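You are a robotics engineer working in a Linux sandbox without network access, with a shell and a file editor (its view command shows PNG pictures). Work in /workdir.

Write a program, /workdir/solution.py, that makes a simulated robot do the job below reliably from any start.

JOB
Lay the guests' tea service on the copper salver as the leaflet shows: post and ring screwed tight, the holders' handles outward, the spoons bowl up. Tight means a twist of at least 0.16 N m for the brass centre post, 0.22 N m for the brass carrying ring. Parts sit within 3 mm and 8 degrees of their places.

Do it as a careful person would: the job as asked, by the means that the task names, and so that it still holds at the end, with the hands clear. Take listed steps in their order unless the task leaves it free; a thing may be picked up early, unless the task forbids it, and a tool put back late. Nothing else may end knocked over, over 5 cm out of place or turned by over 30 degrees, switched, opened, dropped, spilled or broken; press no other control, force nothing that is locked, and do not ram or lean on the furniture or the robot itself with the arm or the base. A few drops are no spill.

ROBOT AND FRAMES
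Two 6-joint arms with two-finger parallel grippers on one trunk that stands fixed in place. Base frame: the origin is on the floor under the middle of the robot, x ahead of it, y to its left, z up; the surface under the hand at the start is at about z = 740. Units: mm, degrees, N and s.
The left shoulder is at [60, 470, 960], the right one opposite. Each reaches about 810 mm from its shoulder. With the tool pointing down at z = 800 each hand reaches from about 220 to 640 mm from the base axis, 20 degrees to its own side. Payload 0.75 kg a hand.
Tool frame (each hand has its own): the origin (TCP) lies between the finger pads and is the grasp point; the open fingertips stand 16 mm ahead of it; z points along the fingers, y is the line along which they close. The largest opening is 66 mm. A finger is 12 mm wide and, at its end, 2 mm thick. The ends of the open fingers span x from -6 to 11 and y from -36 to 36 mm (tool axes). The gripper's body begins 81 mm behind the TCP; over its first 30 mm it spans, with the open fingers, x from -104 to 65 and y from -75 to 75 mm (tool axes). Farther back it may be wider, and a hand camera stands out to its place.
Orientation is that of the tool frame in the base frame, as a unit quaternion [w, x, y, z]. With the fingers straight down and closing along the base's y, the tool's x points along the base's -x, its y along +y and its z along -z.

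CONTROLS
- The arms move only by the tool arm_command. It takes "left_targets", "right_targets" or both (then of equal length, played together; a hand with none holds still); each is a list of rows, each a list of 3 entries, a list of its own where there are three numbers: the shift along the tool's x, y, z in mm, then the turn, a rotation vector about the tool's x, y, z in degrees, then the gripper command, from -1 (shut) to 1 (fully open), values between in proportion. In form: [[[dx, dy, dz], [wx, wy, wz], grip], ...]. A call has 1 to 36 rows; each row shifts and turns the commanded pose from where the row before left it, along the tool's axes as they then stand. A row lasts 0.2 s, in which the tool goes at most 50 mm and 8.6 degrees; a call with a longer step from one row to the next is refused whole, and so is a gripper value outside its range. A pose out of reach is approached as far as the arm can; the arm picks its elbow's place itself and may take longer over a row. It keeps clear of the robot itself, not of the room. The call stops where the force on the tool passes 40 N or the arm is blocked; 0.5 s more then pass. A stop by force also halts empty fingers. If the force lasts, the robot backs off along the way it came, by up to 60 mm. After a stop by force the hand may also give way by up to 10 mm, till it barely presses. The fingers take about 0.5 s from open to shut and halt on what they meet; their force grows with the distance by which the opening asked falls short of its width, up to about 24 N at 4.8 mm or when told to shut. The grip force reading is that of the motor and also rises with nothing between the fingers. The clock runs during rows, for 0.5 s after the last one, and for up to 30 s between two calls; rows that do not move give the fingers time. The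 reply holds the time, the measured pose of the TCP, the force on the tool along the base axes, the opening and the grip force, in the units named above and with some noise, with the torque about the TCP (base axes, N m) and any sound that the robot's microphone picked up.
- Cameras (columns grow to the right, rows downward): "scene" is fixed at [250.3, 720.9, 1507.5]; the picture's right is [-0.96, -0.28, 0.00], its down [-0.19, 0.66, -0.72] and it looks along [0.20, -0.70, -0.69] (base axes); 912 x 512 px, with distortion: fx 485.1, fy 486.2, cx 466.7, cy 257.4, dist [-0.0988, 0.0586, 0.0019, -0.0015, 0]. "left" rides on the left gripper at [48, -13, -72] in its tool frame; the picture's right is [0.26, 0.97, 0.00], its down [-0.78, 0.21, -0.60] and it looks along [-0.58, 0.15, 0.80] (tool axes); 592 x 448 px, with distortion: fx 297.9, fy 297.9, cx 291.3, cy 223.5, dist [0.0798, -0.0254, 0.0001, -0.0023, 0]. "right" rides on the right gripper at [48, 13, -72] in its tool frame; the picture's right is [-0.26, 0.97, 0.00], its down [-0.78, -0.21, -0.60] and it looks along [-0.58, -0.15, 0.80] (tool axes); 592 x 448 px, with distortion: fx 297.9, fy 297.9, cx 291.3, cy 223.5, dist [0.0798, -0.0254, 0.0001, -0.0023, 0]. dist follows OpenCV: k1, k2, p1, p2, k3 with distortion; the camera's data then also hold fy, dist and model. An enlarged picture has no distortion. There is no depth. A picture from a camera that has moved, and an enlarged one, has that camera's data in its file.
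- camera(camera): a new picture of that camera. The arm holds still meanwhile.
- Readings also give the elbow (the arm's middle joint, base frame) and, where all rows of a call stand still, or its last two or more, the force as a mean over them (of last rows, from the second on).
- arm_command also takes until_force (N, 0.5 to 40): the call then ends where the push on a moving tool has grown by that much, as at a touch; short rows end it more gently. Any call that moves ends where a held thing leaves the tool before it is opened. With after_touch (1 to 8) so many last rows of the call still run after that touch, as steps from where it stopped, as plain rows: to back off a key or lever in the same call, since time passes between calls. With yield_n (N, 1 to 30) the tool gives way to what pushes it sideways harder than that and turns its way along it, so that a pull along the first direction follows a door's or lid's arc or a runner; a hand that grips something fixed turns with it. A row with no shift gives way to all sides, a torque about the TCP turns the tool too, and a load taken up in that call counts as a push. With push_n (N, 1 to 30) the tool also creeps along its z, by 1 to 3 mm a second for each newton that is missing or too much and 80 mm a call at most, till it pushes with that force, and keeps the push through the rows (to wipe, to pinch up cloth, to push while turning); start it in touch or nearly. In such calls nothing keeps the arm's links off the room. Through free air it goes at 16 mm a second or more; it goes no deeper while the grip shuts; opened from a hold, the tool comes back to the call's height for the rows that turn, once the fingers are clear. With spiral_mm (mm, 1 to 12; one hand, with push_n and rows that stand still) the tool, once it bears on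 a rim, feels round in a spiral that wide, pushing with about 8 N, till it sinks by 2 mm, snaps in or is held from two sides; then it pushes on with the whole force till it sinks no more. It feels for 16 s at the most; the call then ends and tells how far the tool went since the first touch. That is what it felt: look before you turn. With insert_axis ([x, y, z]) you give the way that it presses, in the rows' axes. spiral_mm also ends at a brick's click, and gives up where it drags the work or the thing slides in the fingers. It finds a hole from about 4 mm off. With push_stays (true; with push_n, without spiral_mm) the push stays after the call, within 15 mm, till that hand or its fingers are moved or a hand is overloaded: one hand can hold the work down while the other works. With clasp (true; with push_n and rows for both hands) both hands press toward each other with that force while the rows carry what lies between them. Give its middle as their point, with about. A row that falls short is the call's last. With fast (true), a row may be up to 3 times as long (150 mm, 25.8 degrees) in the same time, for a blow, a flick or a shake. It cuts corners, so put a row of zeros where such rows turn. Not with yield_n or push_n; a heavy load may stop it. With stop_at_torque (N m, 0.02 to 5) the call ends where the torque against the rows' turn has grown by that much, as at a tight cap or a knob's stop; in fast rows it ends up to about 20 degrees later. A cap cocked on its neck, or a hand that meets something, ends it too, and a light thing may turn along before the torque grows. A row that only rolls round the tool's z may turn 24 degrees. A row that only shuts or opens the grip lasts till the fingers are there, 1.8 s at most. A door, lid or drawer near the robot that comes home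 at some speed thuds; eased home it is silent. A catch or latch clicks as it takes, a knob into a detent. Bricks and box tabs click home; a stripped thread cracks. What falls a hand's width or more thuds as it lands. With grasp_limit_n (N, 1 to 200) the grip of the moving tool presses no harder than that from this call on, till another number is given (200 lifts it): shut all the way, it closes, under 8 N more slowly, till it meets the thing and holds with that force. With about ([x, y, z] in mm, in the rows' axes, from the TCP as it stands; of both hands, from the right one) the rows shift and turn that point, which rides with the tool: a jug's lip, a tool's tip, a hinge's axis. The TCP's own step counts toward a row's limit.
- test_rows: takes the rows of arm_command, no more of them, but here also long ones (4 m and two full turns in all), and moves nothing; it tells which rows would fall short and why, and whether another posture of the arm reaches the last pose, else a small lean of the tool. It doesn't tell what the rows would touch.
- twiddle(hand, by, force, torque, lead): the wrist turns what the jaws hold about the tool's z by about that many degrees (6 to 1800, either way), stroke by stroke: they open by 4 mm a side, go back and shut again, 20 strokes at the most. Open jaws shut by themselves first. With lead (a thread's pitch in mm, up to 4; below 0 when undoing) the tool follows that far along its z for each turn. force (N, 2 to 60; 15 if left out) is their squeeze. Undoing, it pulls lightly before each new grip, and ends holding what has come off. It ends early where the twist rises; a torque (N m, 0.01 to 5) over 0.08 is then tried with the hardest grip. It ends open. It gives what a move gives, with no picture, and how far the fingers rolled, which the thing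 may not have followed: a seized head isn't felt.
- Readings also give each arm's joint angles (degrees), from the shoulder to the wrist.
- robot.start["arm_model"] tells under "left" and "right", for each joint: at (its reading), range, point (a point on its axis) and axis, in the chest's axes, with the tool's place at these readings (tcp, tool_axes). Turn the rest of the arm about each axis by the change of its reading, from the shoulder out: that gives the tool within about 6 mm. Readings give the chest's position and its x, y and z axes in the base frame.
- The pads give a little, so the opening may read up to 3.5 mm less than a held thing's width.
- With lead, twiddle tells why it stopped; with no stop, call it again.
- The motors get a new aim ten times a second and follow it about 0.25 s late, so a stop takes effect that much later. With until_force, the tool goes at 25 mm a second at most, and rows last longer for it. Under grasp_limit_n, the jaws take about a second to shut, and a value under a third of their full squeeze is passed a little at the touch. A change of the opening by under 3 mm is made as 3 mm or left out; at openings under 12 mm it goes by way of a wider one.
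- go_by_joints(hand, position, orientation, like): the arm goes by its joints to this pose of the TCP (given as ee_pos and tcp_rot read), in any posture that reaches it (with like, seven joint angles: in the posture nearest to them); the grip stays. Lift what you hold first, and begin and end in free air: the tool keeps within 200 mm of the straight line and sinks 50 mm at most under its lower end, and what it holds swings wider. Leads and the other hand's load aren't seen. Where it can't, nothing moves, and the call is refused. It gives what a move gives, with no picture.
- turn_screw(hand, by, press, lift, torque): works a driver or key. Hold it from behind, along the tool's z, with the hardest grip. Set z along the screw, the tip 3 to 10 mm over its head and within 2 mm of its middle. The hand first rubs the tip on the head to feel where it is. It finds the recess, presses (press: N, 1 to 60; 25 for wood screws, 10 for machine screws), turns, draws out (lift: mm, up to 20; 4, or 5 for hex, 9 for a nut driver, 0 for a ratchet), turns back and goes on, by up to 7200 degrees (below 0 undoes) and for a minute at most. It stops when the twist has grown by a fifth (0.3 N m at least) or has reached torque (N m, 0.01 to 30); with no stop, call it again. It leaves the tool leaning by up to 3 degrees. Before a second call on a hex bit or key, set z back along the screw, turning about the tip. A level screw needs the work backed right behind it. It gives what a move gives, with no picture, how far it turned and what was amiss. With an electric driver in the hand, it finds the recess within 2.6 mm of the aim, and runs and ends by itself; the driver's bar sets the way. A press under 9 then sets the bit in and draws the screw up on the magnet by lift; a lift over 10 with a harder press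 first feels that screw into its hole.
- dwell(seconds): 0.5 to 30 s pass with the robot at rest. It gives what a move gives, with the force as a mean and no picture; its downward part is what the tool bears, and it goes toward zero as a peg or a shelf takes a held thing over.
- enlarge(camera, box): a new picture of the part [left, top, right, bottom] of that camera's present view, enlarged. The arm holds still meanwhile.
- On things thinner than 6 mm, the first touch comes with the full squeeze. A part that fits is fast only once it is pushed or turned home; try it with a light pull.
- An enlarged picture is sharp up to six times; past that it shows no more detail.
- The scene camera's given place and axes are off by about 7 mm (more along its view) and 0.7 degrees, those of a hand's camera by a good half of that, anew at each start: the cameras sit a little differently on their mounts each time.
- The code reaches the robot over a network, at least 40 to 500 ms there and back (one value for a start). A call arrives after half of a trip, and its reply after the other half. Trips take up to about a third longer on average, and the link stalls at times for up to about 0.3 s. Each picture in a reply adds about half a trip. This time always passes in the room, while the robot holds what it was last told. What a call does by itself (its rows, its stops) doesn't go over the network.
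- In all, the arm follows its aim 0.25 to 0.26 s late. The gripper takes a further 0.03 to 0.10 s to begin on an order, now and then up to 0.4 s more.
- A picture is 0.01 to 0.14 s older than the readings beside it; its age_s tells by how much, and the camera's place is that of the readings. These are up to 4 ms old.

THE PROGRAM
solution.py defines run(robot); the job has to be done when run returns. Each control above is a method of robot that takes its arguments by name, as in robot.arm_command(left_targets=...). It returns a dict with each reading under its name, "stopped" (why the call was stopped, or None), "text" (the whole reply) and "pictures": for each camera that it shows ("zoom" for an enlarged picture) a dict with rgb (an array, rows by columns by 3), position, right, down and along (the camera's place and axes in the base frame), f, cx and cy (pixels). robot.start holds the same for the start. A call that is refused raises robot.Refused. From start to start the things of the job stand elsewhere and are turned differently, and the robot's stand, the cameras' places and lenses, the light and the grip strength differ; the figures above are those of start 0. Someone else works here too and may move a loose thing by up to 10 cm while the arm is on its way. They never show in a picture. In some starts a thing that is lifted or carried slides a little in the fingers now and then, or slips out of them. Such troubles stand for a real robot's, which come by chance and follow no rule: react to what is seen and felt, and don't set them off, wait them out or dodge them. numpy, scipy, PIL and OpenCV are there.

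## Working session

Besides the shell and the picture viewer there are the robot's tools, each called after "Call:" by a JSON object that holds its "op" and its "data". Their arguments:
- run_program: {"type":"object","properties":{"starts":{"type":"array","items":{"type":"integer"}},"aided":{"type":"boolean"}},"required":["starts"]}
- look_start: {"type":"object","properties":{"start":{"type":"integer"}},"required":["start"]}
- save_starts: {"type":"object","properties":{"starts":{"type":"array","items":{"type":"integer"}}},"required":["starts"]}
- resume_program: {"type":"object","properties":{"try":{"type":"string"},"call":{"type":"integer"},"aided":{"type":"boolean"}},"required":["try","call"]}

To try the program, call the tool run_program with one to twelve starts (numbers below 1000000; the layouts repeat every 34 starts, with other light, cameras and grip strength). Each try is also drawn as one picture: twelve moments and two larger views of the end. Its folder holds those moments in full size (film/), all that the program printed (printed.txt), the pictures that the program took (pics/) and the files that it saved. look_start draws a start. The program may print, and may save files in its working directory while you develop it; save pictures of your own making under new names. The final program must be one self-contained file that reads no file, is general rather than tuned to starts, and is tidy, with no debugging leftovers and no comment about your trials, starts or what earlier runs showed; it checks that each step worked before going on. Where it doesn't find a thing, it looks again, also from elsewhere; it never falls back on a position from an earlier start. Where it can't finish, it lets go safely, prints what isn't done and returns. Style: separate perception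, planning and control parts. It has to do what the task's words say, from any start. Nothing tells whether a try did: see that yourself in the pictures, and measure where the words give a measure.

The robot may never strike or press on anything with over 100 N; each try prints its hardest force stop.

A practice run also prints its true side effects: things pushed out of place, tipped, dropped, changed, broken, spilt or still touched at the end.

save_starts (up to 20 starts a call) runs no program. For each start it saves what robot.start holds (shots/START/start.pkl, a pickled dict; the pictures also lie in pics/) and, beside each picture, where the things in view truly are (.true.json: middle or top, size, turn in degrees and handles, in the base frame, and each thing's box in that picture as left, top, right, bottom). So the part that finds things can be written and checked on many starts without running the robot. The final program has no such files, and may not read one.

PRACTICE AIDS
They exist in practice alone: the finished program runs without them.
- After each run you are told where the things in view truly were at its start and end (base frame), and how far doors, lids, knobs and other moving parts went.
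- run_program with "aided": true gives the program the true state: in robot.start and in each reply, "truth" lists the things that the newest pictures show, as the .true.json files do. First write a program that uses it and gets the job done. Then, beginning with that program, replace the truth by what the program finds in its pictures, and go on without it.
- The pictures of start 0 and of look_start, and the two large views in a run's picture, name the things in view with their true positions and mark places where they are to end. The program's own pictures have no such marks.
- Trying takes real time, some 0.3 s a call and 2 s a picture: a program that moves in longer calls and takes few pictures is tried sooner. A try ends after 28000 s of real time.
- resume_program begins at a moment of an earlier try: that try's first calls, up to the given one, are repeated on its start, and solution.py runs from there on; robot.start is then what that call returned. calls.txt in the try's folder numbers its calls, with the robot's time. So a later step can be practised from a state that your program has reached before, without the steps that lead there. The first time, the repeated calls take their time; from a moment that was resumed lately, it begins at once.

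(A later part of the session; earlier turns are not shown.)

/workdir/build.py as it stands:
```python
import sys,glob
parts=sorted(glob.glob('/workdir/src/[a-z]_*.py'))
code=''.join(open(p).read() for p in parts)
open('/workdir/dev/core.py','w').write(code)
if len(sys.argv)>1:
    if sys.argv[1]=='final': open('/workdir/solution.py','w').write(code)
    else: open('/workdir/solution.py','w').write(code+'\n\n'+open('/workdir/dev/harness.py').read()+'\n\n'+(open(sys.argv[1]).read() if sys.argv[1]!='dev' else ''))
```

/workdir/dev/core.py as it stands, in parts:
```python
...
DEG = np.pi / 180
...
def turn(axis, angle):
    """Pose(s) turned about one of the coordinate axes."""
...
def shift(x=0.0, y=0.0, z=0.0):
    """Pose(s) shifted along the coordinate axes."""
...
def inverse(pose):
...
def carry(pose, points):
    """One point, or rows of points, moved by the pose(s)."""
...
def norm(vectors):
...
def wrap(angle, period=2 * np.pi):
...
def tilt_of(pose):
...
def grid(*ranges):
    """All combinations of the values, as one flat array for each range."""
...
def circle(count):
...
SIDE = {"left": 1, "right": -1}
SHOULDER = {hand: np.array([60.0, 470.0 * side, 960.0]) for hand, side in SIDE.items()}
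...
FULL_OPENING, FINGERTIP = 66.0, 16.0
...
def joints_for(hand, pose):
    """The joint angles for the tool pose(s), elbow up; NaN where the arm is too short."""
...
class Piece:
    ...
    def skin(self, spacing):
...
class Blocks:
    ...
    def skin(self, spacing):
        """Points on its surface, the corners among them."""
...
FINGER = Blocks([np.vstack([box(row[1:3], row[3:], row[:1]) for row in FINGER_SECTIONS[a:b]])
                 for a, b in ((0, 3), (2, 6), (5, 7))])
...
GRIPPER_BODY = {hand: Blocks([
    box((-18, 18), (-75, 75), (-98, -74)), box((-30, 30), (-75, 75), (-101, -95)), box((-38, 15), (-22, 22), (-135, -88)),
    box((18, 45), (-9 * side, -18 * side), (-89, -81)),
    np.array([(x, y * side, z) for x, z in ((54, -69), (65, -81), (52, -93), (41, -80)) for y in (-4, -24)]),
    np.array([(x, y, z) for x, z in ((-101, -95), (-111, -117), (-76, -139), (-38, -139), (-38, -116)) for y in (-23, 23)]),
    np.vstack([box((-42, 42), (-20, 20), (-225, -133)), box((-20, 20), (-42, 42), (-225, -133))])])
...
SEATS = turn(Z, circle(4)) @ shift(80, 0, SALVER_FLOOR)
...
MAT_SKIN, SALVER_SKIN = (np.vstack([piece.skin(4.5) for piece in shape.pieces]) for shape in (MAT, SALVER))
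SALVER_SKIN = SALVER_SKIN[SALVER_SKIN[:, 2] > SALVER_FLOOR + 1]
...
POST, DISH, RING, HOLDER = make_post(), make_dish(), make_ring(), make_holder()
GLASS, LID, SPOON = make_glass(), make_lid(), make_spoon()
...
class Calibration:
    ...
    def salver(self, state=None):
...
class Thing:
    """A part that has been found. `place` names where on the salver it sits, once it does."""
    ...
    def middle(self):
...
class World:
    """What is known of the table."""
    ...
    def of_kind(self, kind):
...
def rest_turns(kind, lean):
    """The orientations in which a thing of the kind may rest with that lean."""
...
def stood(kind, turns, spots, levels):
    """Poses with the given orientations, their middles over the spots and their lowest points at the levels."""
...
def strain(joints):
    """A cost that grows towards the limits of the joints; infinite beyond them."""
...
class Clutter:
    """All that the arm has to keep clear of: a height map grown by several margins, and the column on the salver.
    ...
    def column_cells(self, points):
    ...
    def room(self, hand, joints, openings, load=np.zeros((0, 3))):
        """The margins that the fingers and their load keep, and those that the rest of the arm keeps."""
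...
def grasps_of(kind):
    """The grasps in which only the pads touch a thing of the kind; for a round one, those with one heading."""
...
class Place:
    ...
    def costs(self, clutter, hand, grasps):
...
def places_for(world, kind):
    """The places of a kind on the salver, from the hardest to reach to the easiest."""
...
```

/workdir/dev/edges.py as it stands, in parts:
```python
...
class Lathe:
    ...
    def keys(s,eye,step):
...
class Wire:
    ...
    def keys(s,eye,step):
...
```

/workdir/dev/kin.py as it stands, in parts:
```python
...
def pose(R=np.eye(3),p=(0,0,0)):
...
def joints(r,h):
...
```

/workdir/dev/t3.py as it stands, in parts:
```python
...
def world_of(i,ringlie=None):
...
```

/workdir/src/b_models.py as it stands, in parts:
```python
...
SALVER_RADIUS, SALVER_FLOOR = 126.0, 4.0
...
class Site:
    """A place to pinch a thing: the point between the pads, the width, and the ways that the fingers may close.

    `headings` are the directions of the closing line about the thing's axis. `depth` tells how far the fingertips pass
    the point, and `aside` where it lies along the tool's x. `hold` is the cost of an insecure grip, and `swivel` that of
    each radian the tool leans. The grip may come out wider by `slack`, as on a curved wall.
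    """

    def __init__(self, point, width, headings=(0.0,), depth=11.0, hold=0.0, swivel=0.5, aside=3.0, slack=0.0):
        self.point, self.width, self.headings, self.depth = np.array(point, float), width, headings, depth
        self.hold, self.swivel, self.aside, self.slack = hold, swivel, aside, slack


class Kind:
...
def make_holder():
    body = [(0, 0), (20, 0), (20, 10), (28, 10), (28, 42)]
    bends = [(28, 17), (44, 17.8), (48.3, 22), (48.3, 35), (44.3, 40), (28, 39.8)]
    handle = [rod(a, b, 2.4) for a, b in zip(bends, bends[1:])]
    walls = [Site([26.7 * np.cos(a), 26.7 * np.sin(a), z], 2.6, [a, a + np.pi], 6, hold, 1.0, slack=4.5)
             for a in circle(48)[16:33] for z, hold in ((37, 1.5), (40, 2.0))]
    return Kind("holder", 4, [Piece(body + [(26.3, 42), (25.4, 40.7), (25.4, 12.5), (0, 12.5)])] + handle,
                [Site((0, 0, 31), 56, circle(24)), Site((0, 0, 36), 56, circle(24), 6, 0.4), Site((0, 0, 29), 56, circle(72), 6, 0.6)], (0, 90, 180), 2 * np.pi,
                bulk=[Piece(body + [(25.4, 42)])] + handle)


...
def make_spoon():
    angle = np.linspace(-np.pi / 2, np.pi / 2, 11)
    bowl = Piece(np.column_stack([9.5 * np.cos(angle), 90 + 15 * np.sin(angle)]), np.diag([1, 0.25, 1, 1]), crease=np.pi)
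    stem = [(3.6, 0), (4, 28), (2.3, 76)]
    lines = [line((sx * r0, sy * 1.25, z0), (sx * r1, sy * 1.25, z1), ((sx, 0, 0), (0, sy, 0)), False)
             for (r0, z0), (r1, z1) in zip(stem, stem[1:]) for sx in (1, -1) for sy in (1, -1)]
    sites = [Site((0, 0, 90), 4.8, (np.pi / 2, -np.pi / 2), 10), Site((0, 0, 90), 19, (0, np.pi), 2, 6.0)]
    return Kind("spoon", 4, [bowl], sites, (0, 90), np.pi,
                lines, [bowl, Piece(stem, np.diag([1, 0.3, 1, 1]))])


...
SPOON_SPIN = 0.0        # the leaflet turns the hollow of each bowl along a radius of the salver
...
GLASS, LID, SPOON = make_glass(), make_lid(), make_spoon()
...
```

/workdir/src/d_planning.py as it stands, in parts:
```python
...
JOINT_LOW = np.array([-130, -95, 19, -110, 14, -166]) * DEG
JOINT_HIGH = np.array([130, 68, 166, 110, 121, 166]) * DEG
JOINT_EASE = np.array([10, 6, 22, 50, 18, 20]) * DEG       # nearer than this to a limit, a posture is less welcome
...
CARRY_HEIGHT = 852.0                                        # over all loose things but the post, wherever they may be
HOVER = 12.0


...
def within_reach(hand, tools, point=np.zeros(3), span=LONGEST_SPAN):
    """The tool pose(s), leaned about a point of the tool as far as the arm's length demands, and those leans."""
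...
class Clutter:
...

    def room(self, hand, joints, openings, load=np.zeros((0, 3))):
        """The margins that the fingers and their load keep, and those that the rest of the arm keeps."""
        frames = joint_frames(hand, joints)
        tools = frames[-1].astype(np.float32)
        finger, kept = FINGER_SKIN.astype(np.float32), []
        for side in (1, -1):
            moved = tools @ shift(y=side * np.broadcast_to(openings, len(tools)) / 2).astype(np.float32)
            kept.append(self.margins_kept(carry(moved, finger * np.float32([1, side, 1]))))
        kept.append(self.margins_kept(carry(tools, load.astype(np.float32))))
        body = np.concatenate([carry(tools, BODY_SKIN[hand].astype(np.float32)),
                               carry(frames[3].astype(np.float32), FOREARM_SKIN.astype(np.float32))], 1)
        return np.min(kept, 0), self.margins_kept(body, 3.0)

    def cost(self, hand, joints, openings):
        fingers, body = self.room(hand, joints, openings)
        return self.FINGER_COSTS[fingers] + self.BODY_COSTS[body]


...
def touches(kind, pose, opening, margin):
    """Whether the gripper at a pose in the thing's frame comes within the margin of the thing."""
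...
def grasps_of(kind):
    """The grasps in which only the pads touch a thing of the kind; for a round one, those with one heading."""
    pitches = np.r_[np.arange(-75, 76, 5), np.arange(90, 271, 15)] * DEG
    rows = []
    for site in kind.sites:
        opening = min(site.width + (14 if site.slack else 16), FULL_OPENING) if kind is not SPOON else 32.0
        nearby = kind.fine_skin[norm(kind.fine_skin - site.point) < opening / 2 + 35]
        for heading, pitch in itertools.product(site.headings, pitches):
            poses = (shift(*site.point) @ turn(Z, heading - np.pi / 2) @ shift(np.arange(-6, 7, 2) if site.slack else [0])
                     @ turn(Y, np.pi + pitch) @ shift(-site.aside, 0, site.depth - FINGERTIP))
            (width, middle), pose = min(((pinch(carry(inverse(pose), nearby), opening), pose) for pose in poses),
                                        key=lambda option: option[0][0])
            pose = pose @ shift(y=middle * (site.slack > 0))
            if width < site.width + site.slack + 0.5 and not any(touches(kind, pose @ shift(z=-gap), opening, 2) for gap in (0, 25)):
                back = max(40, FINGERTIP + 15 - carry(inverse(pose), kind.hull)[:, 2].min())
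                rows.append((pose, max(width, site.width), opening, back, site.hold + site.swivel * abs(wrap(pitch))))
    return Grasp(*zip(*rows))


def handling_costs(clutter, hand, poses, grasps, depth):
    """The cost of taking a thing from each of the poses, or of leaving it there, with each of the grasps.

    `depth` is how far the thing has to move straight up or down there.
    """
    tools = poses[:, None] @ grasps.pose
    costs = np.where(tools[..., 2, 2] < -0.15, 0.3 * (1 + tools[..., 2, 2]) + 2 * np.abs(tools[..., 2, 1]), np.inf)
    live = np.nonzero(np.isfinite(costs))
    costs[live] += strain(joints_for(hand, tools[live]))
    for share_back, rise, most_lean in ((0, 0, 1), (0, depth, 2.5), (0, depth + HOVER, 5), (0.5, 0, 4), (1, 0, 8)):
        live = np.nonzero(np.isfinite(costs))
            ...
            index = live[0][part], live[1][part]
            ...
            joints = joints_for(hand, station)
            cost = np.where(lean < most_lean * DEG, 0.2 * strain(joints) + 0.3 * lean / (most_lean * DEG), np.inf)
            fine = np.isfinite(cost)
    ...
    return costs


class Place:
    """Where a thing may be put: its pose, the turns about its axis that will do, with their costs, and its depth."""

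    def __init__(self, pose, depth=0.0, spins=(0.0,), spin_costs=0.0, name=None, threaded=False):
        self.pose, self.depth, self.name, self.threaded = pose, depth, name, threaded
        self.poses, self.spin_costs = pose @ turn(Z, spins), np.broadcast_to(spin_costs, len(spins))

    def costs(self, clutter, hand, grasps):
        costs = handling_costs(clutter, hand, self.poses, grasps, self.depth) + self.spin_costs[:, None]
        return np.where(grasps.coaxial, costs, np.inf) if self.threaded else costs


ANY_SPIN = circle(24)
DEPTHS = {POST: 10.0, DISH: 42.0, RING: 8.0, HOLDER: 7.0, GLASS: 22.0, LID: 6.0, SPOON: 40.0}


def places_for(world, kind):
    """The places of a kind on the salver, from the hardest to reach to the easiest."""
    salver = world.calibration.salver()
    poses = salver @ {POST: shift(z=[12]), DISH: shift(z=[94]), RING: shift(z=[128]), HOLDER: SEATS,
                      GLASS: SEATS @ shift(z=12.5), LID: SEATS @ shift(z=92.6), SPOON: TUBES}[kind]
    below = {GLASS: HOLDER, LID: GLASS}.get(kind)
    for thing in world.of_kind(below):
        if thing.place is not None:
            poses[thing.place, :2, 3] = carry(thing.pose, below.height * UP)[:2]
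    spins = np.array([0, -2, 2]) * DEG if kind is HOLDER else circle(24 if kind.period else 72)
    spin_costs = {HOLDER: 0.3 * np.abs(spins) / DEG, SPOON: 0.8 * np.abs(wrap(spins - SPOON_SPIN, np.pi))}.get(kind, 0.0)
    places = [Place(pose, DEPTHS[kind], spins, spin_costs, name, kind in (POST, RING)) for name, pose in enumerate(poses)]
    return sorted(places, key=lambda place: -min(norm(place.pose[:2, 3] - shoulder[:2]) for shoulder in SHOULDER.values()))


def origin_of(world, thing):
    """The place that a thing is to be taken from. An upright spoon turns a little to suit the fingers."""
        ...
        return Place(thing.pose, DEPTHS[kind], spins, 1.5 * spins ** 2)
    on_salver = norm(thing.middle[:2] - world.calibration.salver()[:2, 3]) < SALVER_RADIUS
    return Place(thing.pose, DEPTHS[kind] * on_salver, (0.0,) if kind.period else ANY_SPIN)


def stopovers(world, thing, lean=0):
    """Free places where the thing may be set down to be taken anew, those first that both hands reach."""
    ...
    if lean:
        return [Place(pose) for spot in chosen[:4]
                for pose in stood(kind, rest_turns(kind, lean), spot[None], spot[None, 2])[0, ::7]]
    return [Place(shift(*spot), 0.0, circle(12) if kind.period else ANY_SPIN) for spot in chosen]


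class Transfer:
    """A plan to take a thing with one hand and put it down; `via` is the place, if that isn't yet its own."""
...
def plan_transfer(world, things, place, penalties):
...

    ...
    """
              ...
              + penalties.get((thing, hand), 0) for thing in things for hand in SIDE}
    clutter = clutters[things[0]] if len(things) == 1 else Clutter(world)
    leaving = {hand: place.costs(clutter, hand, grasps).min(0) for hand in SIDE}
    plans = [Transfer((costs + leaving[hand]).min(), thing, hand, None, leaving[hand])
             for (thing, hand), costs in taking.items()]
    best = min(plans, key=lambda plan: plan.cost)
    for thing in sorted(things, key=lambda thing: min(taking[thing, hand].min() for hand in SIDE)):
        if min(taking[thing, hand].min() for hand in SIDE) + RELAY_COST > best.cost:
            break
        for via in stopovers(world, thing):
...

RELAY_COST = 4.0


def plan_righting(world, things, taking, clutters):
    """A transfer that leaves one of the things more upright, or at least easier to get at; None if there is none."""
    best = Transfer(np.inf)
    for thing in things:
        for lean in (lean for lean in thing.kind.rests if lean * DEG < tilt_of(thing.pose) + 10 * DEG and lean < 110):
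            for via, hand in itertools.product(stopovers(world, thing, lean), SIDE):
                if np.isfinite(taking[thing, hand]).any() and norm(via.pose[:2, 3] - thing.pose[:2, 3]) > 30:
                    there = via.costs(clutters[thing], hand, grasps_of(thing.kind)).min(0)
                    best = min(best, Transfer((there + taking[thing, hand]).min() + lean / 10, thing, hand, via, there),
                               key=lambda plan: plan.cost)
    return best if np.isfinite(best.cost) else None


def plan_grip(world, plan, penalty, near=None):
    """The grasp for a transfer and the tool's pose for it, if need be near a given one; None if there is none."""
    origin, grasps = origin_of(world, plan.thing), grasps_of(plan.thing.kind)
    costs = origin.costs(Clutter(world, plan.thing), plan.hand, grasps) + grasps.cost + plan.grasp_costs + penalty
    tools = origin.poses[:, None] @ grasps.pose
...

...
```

```bash
cd /workdir/dev; cat > t5.py <<'E'
from t3 import *
G=grasps_of(HOLDER); print(len(G.width))
for i in (0,):
    w=world_of(i); S=w.calibration.salver()
    for k,z in ((POST,12),(DISH,94),(RING,128)): w.of_kind(k)[0].pose=S@shift(z=z); w.of_kind(k)[0].place=0
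    cl=Clutter(w); pl=places_for(w,HOLDER)[0]; hand='left'
    c=pl.costs(cl,hand,G).min(0)+G.cost
    for j in range(len(c)):
        p=G.pose[j]; at=round(np.arctan2(p[1,1],p[0,1])/DEG); pitch=round(180-tilt_of(p)/DEG)
        if 0<=at%180<=20 and 45<pitch<70 and p[1,2]<0:
            q=joints_for(hand,pl.pose@p)[None]; q2=joints_for(hand,shift(z=19)@pl.pose@p)[None]
            if np.isfinite(q).all(): print(i,round(c[j],1),'w',G.width[j].round(1),'at',at,'pitch',pitch,p[:3,3].round(),cl.room(hand,q,G.opening[j]),cl.room(hand,q2,G.opening[j]),(q[0]/DEG).round())
E
python3 t5.py
```

```text
3618
0 inf w 56.0 at -165 pitch 60 [-2.  6. 31.] (array([1]), array([0])) (array([0]), array([0])) [-26.  56.  74. -89.  41. -62.]
0 inf w 56.0 at -165 pitch 65 [-2.  6. 30.] (array([3]), array([0])) (array([0]), array([0])) [-26.  57.  75. -97.  44. -54.]
0 inf w 56.0 at 10 pitch 65 [-1.  8. 36.] (array([3]), array([0])) (array([0]), array([5])) [-24.  58.  71. -90.  48. 121.]
0 inf w 56.0 at 10 pitch 60 [-1.  7. 37.] (array([1]), array([3])) (array([0]), array([4])) [-25.  57.  70. -82.  46. 114.]
0 inf w 56.0 at 10 pitch 55 [-1.  6. 37.] (array([0]), array([3])) (array([0]), array([1])) [-26.  56.  68. -73.  44. 106.]
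0 inf w 56.0 at 10 pitch 50 [-1.  6. 38.] (array([0]), array([0])) (array([0]), array([1])) [-27.  56.  66. -64.  43.  96.]
0 inf w 56.0 at 15 pitch 65 [-2.  8. 36.] (array([2]), array([1])) (array([0]), array([3])) [-26.  56.  76. -97.  44. 125.]
0 inf w 56.0 at 15 pitch 60 [-2.  7. 37.] (array([0]), array([3])) (array([0]), array([1])) [-26.  55.  75. -88.  41. 117.]
0 inf w 56.0 at 15 pitch 55 [-2.  6. 37.] (array([0]), array([1])) (array([0]), array([0])) [-27.  54.  73. -78.  38. 107.]
0 inf w 56.0 at 15 pitch 50 [-1.  6. 38.] (array([0]), array([0])) (array([0]), array([0])) [-28.  54.  70. -67.  38.  96.]
0 inf w 56.0 at 20 pitch 65 [-3.  7. 36.] (array([1]), array([0])) (array([0]), array([1])) [ -27.   54.   80. -104.   40.  130.]
0 inf w 56.0 at 20 pitch 60 [-2.  7. 37.] (array([0]), array([2])) (array([0]), array([0])) [-27.  53.  79. -95.  36. 121.]
0 inf w 56.0 at 20 pitch 55 [-2.  6. 37.] (array([0]), array([0])) (array([0]), array([0])) [-28.  52.  77. -83.  33. 109.]
0 inf w 56.0 at 20 pitch 50 [-2.  5. 38.] (array([0]), array([0])) (array([0]), array([0])) [-29.  52.  74. -70.  32.  96.]
0 inf w 56.0 at -170 pitch 50 [-2.  9. 33.] (array([0]), array([2])) (array([0]), array([0])) [-27.  56.  67. -65.  43. -82.]
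0 inf w 56.0 at -170 pitch 55 [-2. 10. 32.] (array([1]), array([3])) (array([0]), array([2])) [-26.  56.  69. -74.  44. -73.]
0 inf w 56.0 at -170 pitch 60 [-2. 10. 31.] (array([3]), array([0])) (array([0]), array([4])) [-25.  57.  70. -83.  46. -65.]
0 inf w 56.0 at -170 pitch 65 [-2. 10. 31.] (array([4]), array([0])) (array([0]), array([0])) [-24.  59.  71. -90.  49. -58.]
0 inf w 56.0 at -165 pitch 50 [-2.  9. 33.] (array([0]), array([0])) (array([0]), array([0])) [-28.  54.  71. -68.  37. -82.]
0 inf w 56.0 at -165 pitch 55 [-3. 10. 32.] (array([0]), array([1])) (array([0]), array([0])) [-27.  54.  73. -79.  38. -71.]
0 inf w 56.0 at -165 pitch 60 [-3. 10. 31.] (array([2]), array([0])) (array([0]), array([2])) [-26.  55.  75. -89.  41. -62.]
0 inf w 56.0 at -165 pitch 65 [-3. 10. 31.] (array([4]), array([0])) (array([0]), array([0])) [-25.  57.  76. -97.  44. -53.]
0 inf w 56.0 at -160 pitch 50 [-3.  9. 33.] (array([0]), array([0])) (array([0]), array([0])) [-29.  52.  75. -72.  32. -82.]
0 inf w 56.0 at -160 pitch 55 [-3.  9. 32.] (array([0]), array([1])) (array([0]), array([0])) [-28.  53.  77. -85.  33. -69.]
0 inf w 56.0 at -160 pitch 60 [-3. 10. 31.] (array([1]), array([0])) (array([0]), array([0])) [-27.  54.  79. -96.  36. -58.]
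0 inf w 56.0 at -160 pitch 65 [-4. 10. 31.] (array([2]), array([0])) (array([0]), array([0])) [ -27.   55.   80. -105.   40.  -49.]
```

```bash
cd /workdir/dev; cat > t4.py <<'E'
from t3 import *
from core import touches
from scipy.optimize import differential_evolution
B={h:np.vstack([GRIPPER_BODY[h].skin(6)]) for h in SIDE}; FS=FINGER.skin(4)
def run(sx,sy,kind,zs,point,width,depth,up,maxroll,hand,others=(),wall=False,pr=(-70,70),hover=10):
    S=shift(sx,sy,752); w=World(); w.calibration.state[32:34]=sx,sy
    for k,z in ((POST,12),(DISH,94),(RING,128)): t=Thing(k,S@shift(z=z)); t.place=0; w.things.append(t)
    cl=Clutter(w); obs=np.vstack([carry(S,SALVER_SKIN)]+[carry(S@SEATS[i]@shift(z=z),k.skin) for k,i,z in others]); tree=cKDTree(obs)
    op=min(66,width+10); pts=np.vstack([B[hand]]+[(FS+[0,op/2,0])*[1,s,1] for s in (1,-1)]); pts=pts[pts[:,2]>-150]
    h,p,r=grid(circle(72),np.arange(pr[0],pr[1]+1,2.5)*DEG,np.unique([-maxroll,0,maxroll])*DEG)
    c=turn(Z,h)@shift(point[0],0,point[1]); c=np.concatenate([c,c@turn(Z,np.pi)]) if wall else c
    if wall: h,p,r=(np.r_[a,a] for a in (h,p,r))
    T=S@SEATS[0]@shift(z=zs+up)@turn(Z,h)@turn(Y,r)@turn(Z,-h)@c@turn(Z,-np.pi/2)@turn(Y,np.pi+p)@shift(-3,0,depth-16)
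    q=joints_for(hand,T); ok=np.isfinite(strain(q))&(q[:,2]>24*DEG)
    if kind is HOLDER: ok&=np.abs(wrap(h,np.pi if not wall else 2*np.pi))>19*DEG
    res=[]
    for i in np.flatnonzero(ok):
        P=carry(T[i],pts); d=min(cl.column[cl.column_cells(P+[0,0,z])].min() for z in (0,hover))
        if d>2: res.append((round(float(min(d,tree.query(P[P[:,2]<830],distance_upper_bound=20)[0].min(initial=20),P[:,2].min()-756)),1),round(h[i]/DEG),round(p[i]/DEG),round(r[i]/DEG),round(q[i,2]/DEG)))
    res.sort(reverse=True); return res[:3]
for sx,sy in ((485,70),(535,170),(435,20),(485,120)):
    print(sx,sy)
    for up,roll in ((0,0),(5,0),(0,5),(5,5),(5,8)):
        print('  up',up,'roll',roll,'outer',run(sx,sy,HOLDER,0,(0,38),56,5,up,roll,'left',pr=(-30,30),hover=10-up),'wall',run(sx,sy,HOLDER,0,(26.7,38),3,6,up,roll,'left',wall=True,pr=(-40,40),hover=10-up),flush=True)
    for up,roll in ((0,0),(5,0),(0,4)):
        print('  glass',up,roll,run(sx,sy,GLASS,12.5,(0,82),57,10,up,roll,'left',[(HOLDER,i,0) for i in range(4)],pr=(-30,30),hover=32-up))
E
timeout 570 python3 t4.py
```

```text
485 70
  up 0 roll 0 outer [] wall [(8.8, 160, 40, 0, 39), (6.6, 160, 38, 0, 38), (5.0, 160, 35, 0, 37)]
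  up 5 roll 0 outer [] wall [(8.8, 160, 40, 0, 39), (6.6, 160, 38, 0, 38), (5.0, 160, 35, 0, 37)]
  up 0 roll 5 outer [] wall [(13.7, 150, 35, 5, 35), (12.4, 155, 40, 5, 43), (12.4, 155, 38, 5, 43)]
  up 5 roll 5 outer [] wall [(16.3, 150, 38, 5, 34), (15.0, 150, 35, 5, 35), (14.8, 150, -40, 5, 33)]
  up 5 roll 8 outer [(5.0, 155, 30, 8, 30), (2.2, 110, -10, 8, 28), (2.2, 75, -10, 8, 25)] wall [(16.2, 145, 30, 8, 37), (16.1, 145, -38, 8, 34), (16.0, 150, 35, 8, 43)]
  glass 0 0 [(5.0, 260, 15, 0, 24), (3.6, 245, 15, 0, 32), (2.8, 270, 18, 0, 26)]
  glass 5 0 [(7.6, 245, 15, 0, 31), (7.0, 270, 18, 0, 25), (6.6, 255, 15, 0, 27)]
  glass 0 4 [(11.2, 270, 12, -4, 25), (11.2, 250, 12, -4, 27), (9.8, 265, 12, -4, 26)]
535 170
  up 0 roll 0 outer [] wall [(5.0, 60, -10, 0, 27), (4.2, 165, 40, 0, 40), (2.8, 80, -7, 0, 26)]
  up 5 roll 0 outer [] wall [(5.0, 60, -10, 0, 26), (5.0, 25, 18, 0, 29), (5.0, 20, -22, 0, 32)]
  up 0 roll 5 outer [(2.2, 115, -7, 5, 26)] wall [(12.4, 155, 38, 5, 35), (9.4, 155, -40, 5, 34), (9.2, 155, 35, 5, 36)]
  up 5 roll 5 outer [(4.4, 110, -7, 5, 27), (4.2, 115, -7, 5, 26), (3.6, 105, -7, 5, 27)] wall [(12.4, 155, 38, 5, 35), (9.4, 155, -40, 5, 35), (9.2, 155, 35, 5, 36)]
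  up 5 roll 8 outer [(6.6, 115, -2, 8, 25), (6.2, 120, -2, 8, 27), (5.8, 115, -5, 8, 32)] wall [(16.0, 150, 35, 8, 36), (15.1, 155, 40, 8, 42), (13.8, 150, 32, 8, 38)]
  glass 0 0 [(13.4, 260, 10, 0, 25), (11.2, 255, 10, 0, 26), (11.0, 110, -18, 0, 27)]
  glass 5 0 [(15.0, 255, 10, 0, 25), (14.6, 275, 12, 0, 28), (14.6, 270, 12, 0, 31)]
  glass 0 4 [(14.8, 275, 10, -4, 33), (14.8, 270, 10, -4, 33), (13.4, 280, 10, -4, 32)]
435 20
  up 0 roll 0 outer [] wall [(15.4, 150, 38, 0, 35), (15.0, 150, -40, 0, 35), (14.8, 155, 40, 0, 44)]
  up 5 roll 0 outer [] wall [(18.0, 150, 40, 0, 35), (17.6, 150, 38, 0, 35), (15.0, 150, -40, 0, 35)]
  up 0 roll 5 outer [(4.0, 155, 30, 5, 34), (2.2, 155, 28, 5, 33)] wall [(15.4, 150, 38, 0, 35), (15.0, 150, -40, 0, 35), (14.8, 155, 40, 0, 44)]
  up 5 roll 5 outer [(4.0, 155, 30, 5, 34), (2.2, 155, 28, 5, 33)] wall [(18.0, 150, 40, 0, 35), (17.8, 145, -38, 5, 40), (17.6, 150, 38, 0, 35)]
  up 5 roll 8 outer [(10.6, 150, 30, 8, 36), (8.6, 150, 28, 8, 36), (8.6, 145, 22, 8, 27)] wall [(20.0, 340, 38, -8, 32), (20.0, 340, 35, -8, 31), (20.0, 340, -38, -8, 31)]
  glass 0 0 [(6.6, 240, 12, 0, 26), (5.8, 240, 15, 0, 35), (5.0, 260, 15, 0, 25)]
  glass 5 0 [(8.6, 260, 15, 0, 24), (7.6, 245, 15, 0, 33), (6.6, 255, 15, 0, 28)]
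  glass 0 4 [(11.2, 270, 12, -4, 28), (11.2, 250, 12, -4, 32), (10.0, 275, 12, -4, 25)]
485 120
  up 0 roll 0 outer [] wall [(15.4, 150, 38, 0, 37), (15.0, 150, -40, 0, 36), (14.8, 155, 40, 0, 45)]
  up 5 roll 0 outer [(4.0, 105, -7, 0, 26), (4.0, 100, -7, 0, 28), (2.8, 110, -10, 0, 30)] wall [(18.0, 150, 40, 0, 36), (17.6, 150, 38, 0, 37), (15.0, 150, -40, 0, 36)]
  up 0 roll 5 outer [(9.8, 150, 30, 5, 32), (7.6, 150, 28, 5, 33), (7.2, 110, 0, 5, 27)] wall [(15.4, 150, 38, 0, 37), (15.0, 150, -40, 0, 36), (14.8, 155, 40, 0, 45)]
  up 5 roll 5 outer [(11.0, 115, 0, 5, 28), (9.8, 150, 30, 5, 32), (9.2, 110, 0, 5, 26)] wall [(18.0, 150, 40, 0, 36), (17.8, 145, -38, 5, 42), (17.6, 150, 38, 0, 37)]
  up 5 roll 8 outer [(16.5, 145, 30, 8, 33), (15.6, 140, 25, 8, 28), (13.8, 145, 28, 8, 35)] wall [(20.0, 340, 40, -8, 34), (20.0, 340, 38, -8, 35), (20.0, 340, 35, -8, 35)]
  glass 0 0 [(19.0, 250, 5, 0, 24), (17.2, 275, 7, 0, 28), (17.2, 270, 7, 0, 30)]
  glass 5 0 [(20.0, 280, 7, 0, 24), (20.0, 275, 7, 0, 27), (20.0, 270, 7, 0, 29)]
  glass 0 4 [(20.0, 290, 2, -4, 29), (20.0, 285, 2, -4, 28), (20.0, 280, 2, -4, 28)]
```

```bash
cd /workdir && python3 - <<'E'
p='/workdir/src/b_models.py'; s=open(p).read()
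s=s.replace(", Site((0, 0, 29), 56, circle(72), 6, 0.6)]","] + walls")
s=s.replace('''    walls = [Site([26.7 * np.cos(a), 26.7 * np.sin(a), z], 2.6, [a, a + np.pi], 6, hold, 1.0, slack=4.5)
             for a in circle(48)[16:33] for z, hold in ((37, 1.5), (40, 2.0))]''','''    walls = [Site([26.7 * np.cos(a), 26.7 * np.sin(a), 37], 2.6, [a, a + np.pi], 6, 1.5, 1.0, slack=3.0)
             for a in np.outer([1, -1], [90, 120, 135, 145, 150, 155, 160]).ravel() * DEG]''')
s=s.replace('''    sites = [Site((0, 0, 90), 4.8, (np.pi / 2, -np.pi / 2), 10), Site((0, 0, 90), 19, (0, np.pi), 2, 6.0)]
''','''    sites = [Site((0, 0, 90), 4.8, (np.pi / 2, -np.pi / 2), 10, spare=27), Site((0, 0, 90), 19, (0, np.pi), 1, 6.0)]
''')
s=s.replace('''each radian the tool leans. The grip may come out wider by `slack`, as on a curved wall.''','''each radian the tool leans. The grip may come out wider by `slack`, as on a curved wall, and the open fingers have
    `spare` more room than the width.''').replace("aside=3.0, slack=0.0):","aside=3.0, slack=0.0, spare=16.0):").replace("self.aside, self.slack = hold, swivel, aside, slack\n","self.aside, self.slack = hold, swivel, aside, slack\n        self.opening = min(width + spare, FULL_OPENING)\n").replace("1.5, 1.0, slack=3.0)","1.5, 1.0, slack=3.0, spare=13)")
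open(p,'w').write(s)
p='/workdir/src/d_planning.py'; s=open(p).read()
s=s.replace("opening = min(site.width + (14 if site.slack else 16), FULL_OPENING) if kind is not SPOON else 32.0","opening = site.opening")
s=s.replace("pitches = np.r_[np.arange(-75, 76, 5), np.arange(90, 271, 15)] * DEG","pitches = np.r_[np.arange(-45, 46, 5), 52, 60, 68, 76, np.arange(90, 271, 18), -76, -68, -60, -52] * DEG")
s=s.replace("for gap in (0, 25)):","for gap in (0, 25)):").replace("touches(kind, pose @ shift(z=-gap), opening, 2)","touches(kind, pose @ shift(z=-gap), opening, 1.5)")
a=s.index('class Place:'); b=s.index('ANY_SPIN =')
s=s[:a]+'''class Place:
    """Where a thing may be put: its pose, the turns about its axis that will do, with their costs, and its depth.

    A thing with a `foot` of some radius may be let go slightly tipped, and then settles by itself.
    """

    def __init__(self, pose, depth=0.0, spins=(0.0,), spin_costs=0.0, name=None, threaded=False, foot=0.0):
        self.pose, self.depth, self.name, self.threaded, self.foot = pose, depth, name, threaded, foot
        self.poses, self.pose_costs = pose @ turn(Z, spins), np.broadcast_to(spin_costs, len(spins))

    def allow_tipping(self):
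        tips = shift(z=self.foot * np.sin(TIP)) @ turn(Z, circle(6)) @ turn(X, TIP) @ turn(Z, -circle(6))
        self.poses = np.vstack([self.poses, *(self.pose @ tips[:, None] @ inverse(self.pose) @ self.poses)])
        self.pose_costs, self.foot = np.concatenate([self.pose_costs] + 6 * [self.pose_costs + 1.0]), 0.0

    def costs(self, clutter, hand, grasps):
        costs = handling_costs(clutter, hand, self.poses, grasps, self.depth) + self.pose_costs[:, None]
        return np.where(grasps.coaxial, costs, np.inf) if self.threaded else costs


TIP = 5 * DEG
FEET = {HOLDER: 20.0, GLASS: 17.5, LID: 29.0}
'''+s[b:]
s=s.replace("spins = np.array([0, -2, 2]) * DEG if kind is HOLDER else circle(24 if kind.period else 72)","spins = np.zeros(1) if kind is HOLDER else circle(24 if kind.period else 48)")
s=s.replace("spin_costs = {HOLDER: 0.3 * np.abs(spins) / DEG, SPOON: 0.8 * np.abs(wrap(spins - SPOON_SPIN, np.pi))}.get(kind, 0.0)","spin_costs = 0.8 * np.abs(wrap(spins - SPOON_SPIN, np.pi)) * (kind is SPOON)")
s=s.replace("name, kind in (POST, RING)) for name","name, kind in (POST, RING), FEET.get(kind, 0.0))\n              for name")
s=s.replace('''    plans = [Transfer((costs''','''    if place.foot and min((costs + grasps.cost).min() for costs in leaving.values()) > 2.5:
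        place.allow_tipping()
        leaving = {hand: place.costs(clutter, hand, grasps).min(0) for hand in SIDE}
    plans = [Transfer((costs''')
s=s.replace('''    def room(self, hand, joints, openings, load=np.zeros((0, 3))):
        """The margins that the fingers and their load keep, and those that the rest of the arm keeps."""''','''    def room(self, hand, joints, openings, load=np.zeros((0, 3)), stride=1):
        """The margins that the fingers and their load keep, and those that the rest of the arm keeps."""''')
s=s.replace("FINGER_SKIN.astype(np.float32), []","FINGER_SKIN[::stride].astype(np.float32), []").replace("BODY_SKIN[hand].astype","BODY_SKIN[hand][::stride].astype").replace("FOREARM_SKIN.astype","FOREARM_SKIN[::stride].astype")
s=s.replace('''        fingers, body = self.room(hand, joints, openings)
        return self.FINGER_COSTS[fingers] + self.BODY_COSTS[body]
''','''        costs = np.zeros(len(joints))
        for stride in (13, 1):
            live = np.isfinite(costs)
            fingers, body = self.room(hand, joints[live], openings[live], stride=stride)
            costs[live] = self.FINGER_COSTS[fingers] + self.BODY_COSTS[body]
        return costs
''')
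open(p,'w').write(s)
E
python3 build.py; cd dev; (timeout 570 python3 t3.py 0 15 3 13 > o1.txt &  timeout 570 python3 t3.py 23 1 5 19 > o2.txt; wait); cat o1.txt o2.txt
```

```text
post 35 0.0; dish 23 0.0; ring 304 0.1; holder 1802 1.6; glass 47 0.0; lid 67 0.0; spoon 140 0.1; 
0 [485.  70.]:  |pos 0R~4.1(w28,5°) 0L0.0(w28,5°) |dis 0L0.6(w18,35°) |rin 0R~8.7(w40,45°) 0L0.2(w40,5°) |hol 0L6.3(w3,30°) 3L~4.7(w56,30°) 3R0.3(w56,20°) 1L0.7(w56,15°) 2L0.4(w56,10°) |gla 0L3.4(w57,10°) 3L2.1(w42,52°) 1L0.0(w57,0°) 2L0.0(w57,0°) |lid 0R1.5(w13,60°) 3R0.2(w13,15°) 1R3.0(w13,60°) 2R0.2(w13,20°) |spo 3R2.2(w5,52°) 0R~6.4(w5,35°) 0L1.7(w5,5°) 2R1.8(w5,40°) 1R16.8(w19,30°) 52 s
15 [535. 170.]:  |pos 0R~4.4(w28,35°) 0L0.0(w28,0°) |dis 0L0.3(w18,15°) |rin 0L~7.6(w40,60°) 0L0.0(w40,5°) |hol 0L6.6(w3,35°) 3L1.2(w56,35°) 1L0.5(w56,15°) 2L0.4(w56,10°) |gla 0L2.2(w57,20°) 3L0.5(w57,10°) 1L0.3(w57,10°) 2L1.2(w42,60°) |lid 0L0.6(w13,25°) 3R0.7(w13,52°) 1R~4.1(w13,5°) 1L0.0(w13,5°) 2R0.8(w13,52°) |spo 3R~8.2(w5,52°) 3L2.7(w5,20°) 0R~8.0(w5,52°) 0L1.7(w5,10°) 2:NONE 1:NONE 46 s
3 [485. 220.]:  |pos 0L~6.4(w28,25°) 0L2.1(w28,5°) |dis 0L0.1(w18,0°) |rin 0L~13.3(w40,108°) 0R~7.5(w40,60°) 0L0.0(w40,5°) |hol 0L0.7(w56,10°) 3L0.6(w56,10°) 1L0.6(w56,10°) 2L0.4(w56,10°) |gla 0L0.0(w57,0°) 3L0.0(w57,0°) 1L0.0(w57,0°) 2L1.2(w57,35°) |lid 0L0.3(w13,25°) 3R0.7(w13,52°) 1L3.1(w13,52°) 2R2.5(w13,60°) |spo 3L~6.4(w5,40°) 3L1.4(w5,5°) 0L2.3(w5,45°) 2R2.1(w5,45°) 1L2.9(w5,52°) 46 s
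13 [385. 170.]:  |pos 0R~4.0(w28,5°) 0L0.0(w28,0°) |dis 0L0.1(w18,0°) |rin 0R~9.0(w40,68°) 0L0.0(w40,0°) |hol 0L0.8(w56,15°) 3L0.5(w56,30°) 1L0.6(w56,20°) 2L0.4(w56,10°) |gla 0L0.0(w57,0°) 3L0.0(w57,0°) 1L1.3(w42,68°) 2L~14.0(w42,76°) 2L0.0(w57,0°) |lid 0L0.3(w13,30°) 3R0.3(w13,20°) 1L1.2(w13,45°) 2R0.4(w13,35°) |spo 3R2.0(w5,40°) 0L1.5(w5,30°) 2R1.4(w5,15°) 1L2.1(w5,40°) 38 s
post 35 0.0; dish 23 0.0; ring 304 0.1; holder 1802 1.6; glass 47 0.0; lid 67 0.0; spoon 140 0.1; 
23 [435.  20.]:  |pos 0R~5.2(w28,0°) 0L1.2(w28,5°) |dis 0R0.3(w18,15°) |rin 0R~16.7(w40,60°) 0L3.0(w40,5°) |hol 0L5.5(w3,30°) 3L~4.9(w56,40°) 3R0.3(w56,20°) 2L0.6(w56,10°) 1L0.6(w56,15°) |gla 0L1.7(w42,45°) 3L2.9(w57,20°) 2L0.0(w57,0°) 1L0.0(w57,0°) |lid 0R0.3(w13,30°) 3R0.0(w13,0°) 2R0.0(w13,0°) 1R0.6(w13,45°) |spo 3R1.4(w5,15°) 0R~7.2(w5,20°) 0L1.6(w5,5°) 2R1.3(w5,10°) 1R2.3(w5,30°) 52 s
1 [485. 120.]:  |pos 0R~4.2(w28,15°) 0L0.0(w28,0°) |dis 0L0.5(w18,10°) |rin 0L~11.6(w40,60°) 0R~4.0(w40,0°) 0L0.0(w40,0°) |hol 0L3.2(w3,30°) 3L1.0(w56,30°) 1L0.5(w56,15°) 2L0.4(w56,10°) |gla 0L0.8(w57,10°) 3L0.5(w57,10°) 1L0.0(w57,0°) 2L0.0(w57,0°) |lid 0L2.8(w13,52°) 3R0.3(w13,25°) 1R~4.1(w13,0°) 1L0.1(w13,5°) 2R0.4(w13,30°) |spo 3R~6.8(w5,35°) 3L2.2(w5,20°) 0R~6.1(w5,40°) 0L1.4(w5,10°) 2R2.0(w5,52°) 1R~1.1(w5,52°) 1R~0.6(w5,40°) 1R~0.4(w5,35°) 1R~0.4(w5,30°) 57 s
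5 [385.  70.]:  |pos 0R~4.0(w28,0°) 0L0.0(w28,0°) |dis 0L0.4(w18,20°) |rin 0R~8.4(w40,68°) 0L0.0(w40,0°) |hol 0L0.8(w56,10°) 3L2.1(w3,5°) 2L0.4(w56,10°) 1L0.4(w56,30°) |gla 0L0.0(w57,0°) 3L0.0(w57,0°) 2L0.0(w57,0°) 1L~10.4(w42,108°) 1R~5.4(w42,68°) 1L0.1(w57,5°) |lid 0R0.4(w13,30°) 3R0.0(w13,0°) 2R0.1(w13,10°) 1R1.0(w13,45°) |spo 3R1.4(w5,20°) 2R1.0(w5,5°) 0L3.3(w5,40°) 1R3.5(w5,25°) 47 s
19 [435. 170.]:  |pos 0R~4.2(w28,15°) 0L0.0(w28,0°) |dis 0L0.2(w18,0°) |rin 0R~13.0(w40,108°) 0L~12.9(w40,90°) 0R~9.3(w40,52°) 0L0.0(w40,0°) |hol 0L0.8(w56,10°) 3L0.6(w56,15°) 1L0.6(w56,10°) 2L0.4(w56,10°) |gla 0L0.0(w57,0°) 3L0.0(w57,0°) 1L0.0(w57,0°) 2L0.0(w57,0°) |lid 0L0.4(w13,35°) 3R0.3(w13,30°) 1L0.8(w13,30°) 2R0.5(w13,40°) |spo 3R4.8(w5,60°) 0L1.7(w5,35°) 2R1.7(w5,35°) 1L2.2(w5,40°) 50 s
```

```bash
cd /workdir
python3 - <<'E'
p='/workdir/src/b_models.py'; s=open(p).read()
s=s.replace('''    sites = [Site((0, 0, 90), 4.8, (np.pi / 2, -np.pi / 2), 10, spare=27), Site((0, 0, 90), 19, (0, np.pi), 1, 6.0)]
''','''    flat = (np.pi / 2, -np.pi / 2)
    sites = [Site((0, 0, 90), 4.8, flat, 10, spare=27), Site((0, 0, 92), 4.8, flat, 5, 1.0, spare=27),
             Site((0, 0, 90), 19, (0, np.pi), 1, 6.0)]
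''')
open(p,'w').write(s)
p='/workdir/src/d_planning.py'; s=open(p).read()
s=s.replace("[130, 68, 166","[130, 69, 166")
s=s.replace('''    return sorted(places, key=lambda place: -min(norm(place.pose[:2, 3] - shoulder[:2]) for shoulder in SHOULDER.values()))''',
'''    shoulders = [SHOULDER["right"]] if kind is SPOON else SHOULDER.values()
    return sorted(places, key=lambda place: -min(norm(place.pose[:2, 3] - shoulder[:2]) for shoulder in shoulders))''')
s=s.replace('''    clutter = clutters[things[0]] if len(things) == 1 else Clutter(world)
''','''    ease = {thing: min(taking[thing, hand].min() for hand in SIDE) for thing in things}
    things = sorted((thing for thing in things if np.isfinite(ease[thing])), key=ease.get)
    if not things:
        return None
    if kind is SPOON:
        # A spoon in a tube bars the way to the stands behind it, so the awkward ones go first.
        things = [max(things, key=lambda thing: ease[thing] + 99 * on_salver(world, thing))]
    clutter = clutters[things[0]] if len(things) == 1 else Clutter(world)
''')
s=s.replace('''    plans = [Transfer((costs + leaving[hand]).min(), thing, hand, None, leaving[hand])
             for (thing, hand), costs in taking.items()]
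    best = min(plans, key=lambda plan: plan.cost)
    for thing in sorted(things, key=lambda thing: min(taking[thing, hand].min() for hand in SIDE)):
        if min(taking[thing, hand].min() for hand in SIDE) + RELAY_COST > best.cost:
''','''    best = min((Transfer((taking[thing, hand] + leaving[hand]).min(), thing, hand, None, leaving[hand])
                for thing in things for hand in SIDE), key=lambda plan: plan.cost)
    for thing in things:
        if ease[thing] + RELAY_COST > best.cost:
''')
s=s.replace('''    on_salver = norm(thing.middle[:2] - world.calibration.salver()[:2, 3]) < SALVER_RADIUS
    return Place(thing.pose, DEPTHS[kind] * on_salver, (0.0,) if kind.period else ANY_SPIN)''','''    return Place(thing.pose, DEPTHS[kind] * on_salver(world, thing), (0.0,) if kind.period else ANY_SPIN)''')
s=s.replace('''def origin_of(''','''def on_salver(world, thing):
    return norm(thing.middle[:2] - world.calibration.salver()[:2, 3]) < SALVER_RADIUS


def origin_of(''')
a=s.index('def plan_righting'); b=s.index('def plan_grip')
s=s[:a]+'''def plan_righting(world, things, taking, clutters):
    """A transfer that leaves one of the things upright, or else lying so that it can be set upright; or None."""
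    best, grasps = Transfer(np.inf), grasps_of(things[0].kind)
    from_the_top = np.where(tilt_of(grasps.pose) > 117 * DEG, grasps.cost, np.inf)
    for thing in things:
        for lean in (lean for lean in thing.kind.rests if lean * DEG < tilt_of(thing.pose) + 10 * DEG and lean < 110):
            for via in stopovers(world, thing, lean):
                if norm(via.pose[:2, 3] - thing.pose[:2, 3]) < 30 and not lean or best.cost < lean / 10:
                    continue
                there = {hand: via.costs(clutters[thing], hand, grasps).min(0) for hand in SIDE}
                onward = min((costs + from_the_top).min() for costs in there.values()) + lean / 10
                best = min([best] + [Transfer((there[hand] + taking[thing, hand]).min() + onward, thing, hand, via, there[hand])
                                     for hand in SIDE], key=lambda plan: plan.cost)
    return best if np.isfinite(best.cost) else None


'''+s[b:]
s=s.replace('''        return [Place(pose) for spot in chosen[:4]
                for pose in stood(kind, rest_turns(kind, lean), spot[None], spot[None, 2])[0, ::7]]''','''        return [Place(pose, 0.0, (0.0,) if kind.period else ANY_SPIN) for spot in chosen[:4]
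                for pose in stood(kind, rest_turns(kind, lean), spot[None], spot[None, 2])[0, ::5]]''')
s=s.replace("RELAY_COST = 4.0\n\n\n","").replace("HOVER = 12.0\n","HOVER = 12.0                                                # over the rim that a thing is put into\nRELAY_COST = 4.0                                            # of setting a thing down and taking it anew\n")
s=s.replace('''    live = np.nonzero(np.isfinite(costs))
    costs[live] += strain(joints_for(hand, tools[live]))
''','''    live = np.nonzero(np.isfinite(costs))
    costs[live] += strain(joints_for(hand, within_reach(hand, tools[live])[0]))
''')
s=s.replace("((0, 0, 1), (0, depth, 2.5), (0, depth + HOVER, 5)","((0, 0, 2), (0, depth, 3), (0, depth + HOVER, 5)").replace("0.3 * lean / (most_lean * DEG)","lean / (most_lean * DEG)")
s=s.replace("return np.where(grasps.coaxial, costs, np.inf) if self.threaded else costs","return costs + np.where(grasps.coaxial, 40 * (np.pi - tilt_of(grasps.pose)), np.inf) if self.threaded else costs")
open(p,'w').write(s)
E
python3 build.py; cd dev; (nohup python3 t3.py 15 1 19 3 0 4 11 12 > o1.txt 2>&1 &) ; python3 -c "
import pickle; s=pickle.load(open('../shots/0/start.pkl','rb')); print([j['range'] for j in s['arm_model']['left']['joints']] if 'joints' in s['arm_model']['left'] else s['arm_model']['left'].keys())"
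```

```text
dict_keys(['at', 'range', 'point', 'axis', 'slides', 'tcp', 'tool_axes'])
```

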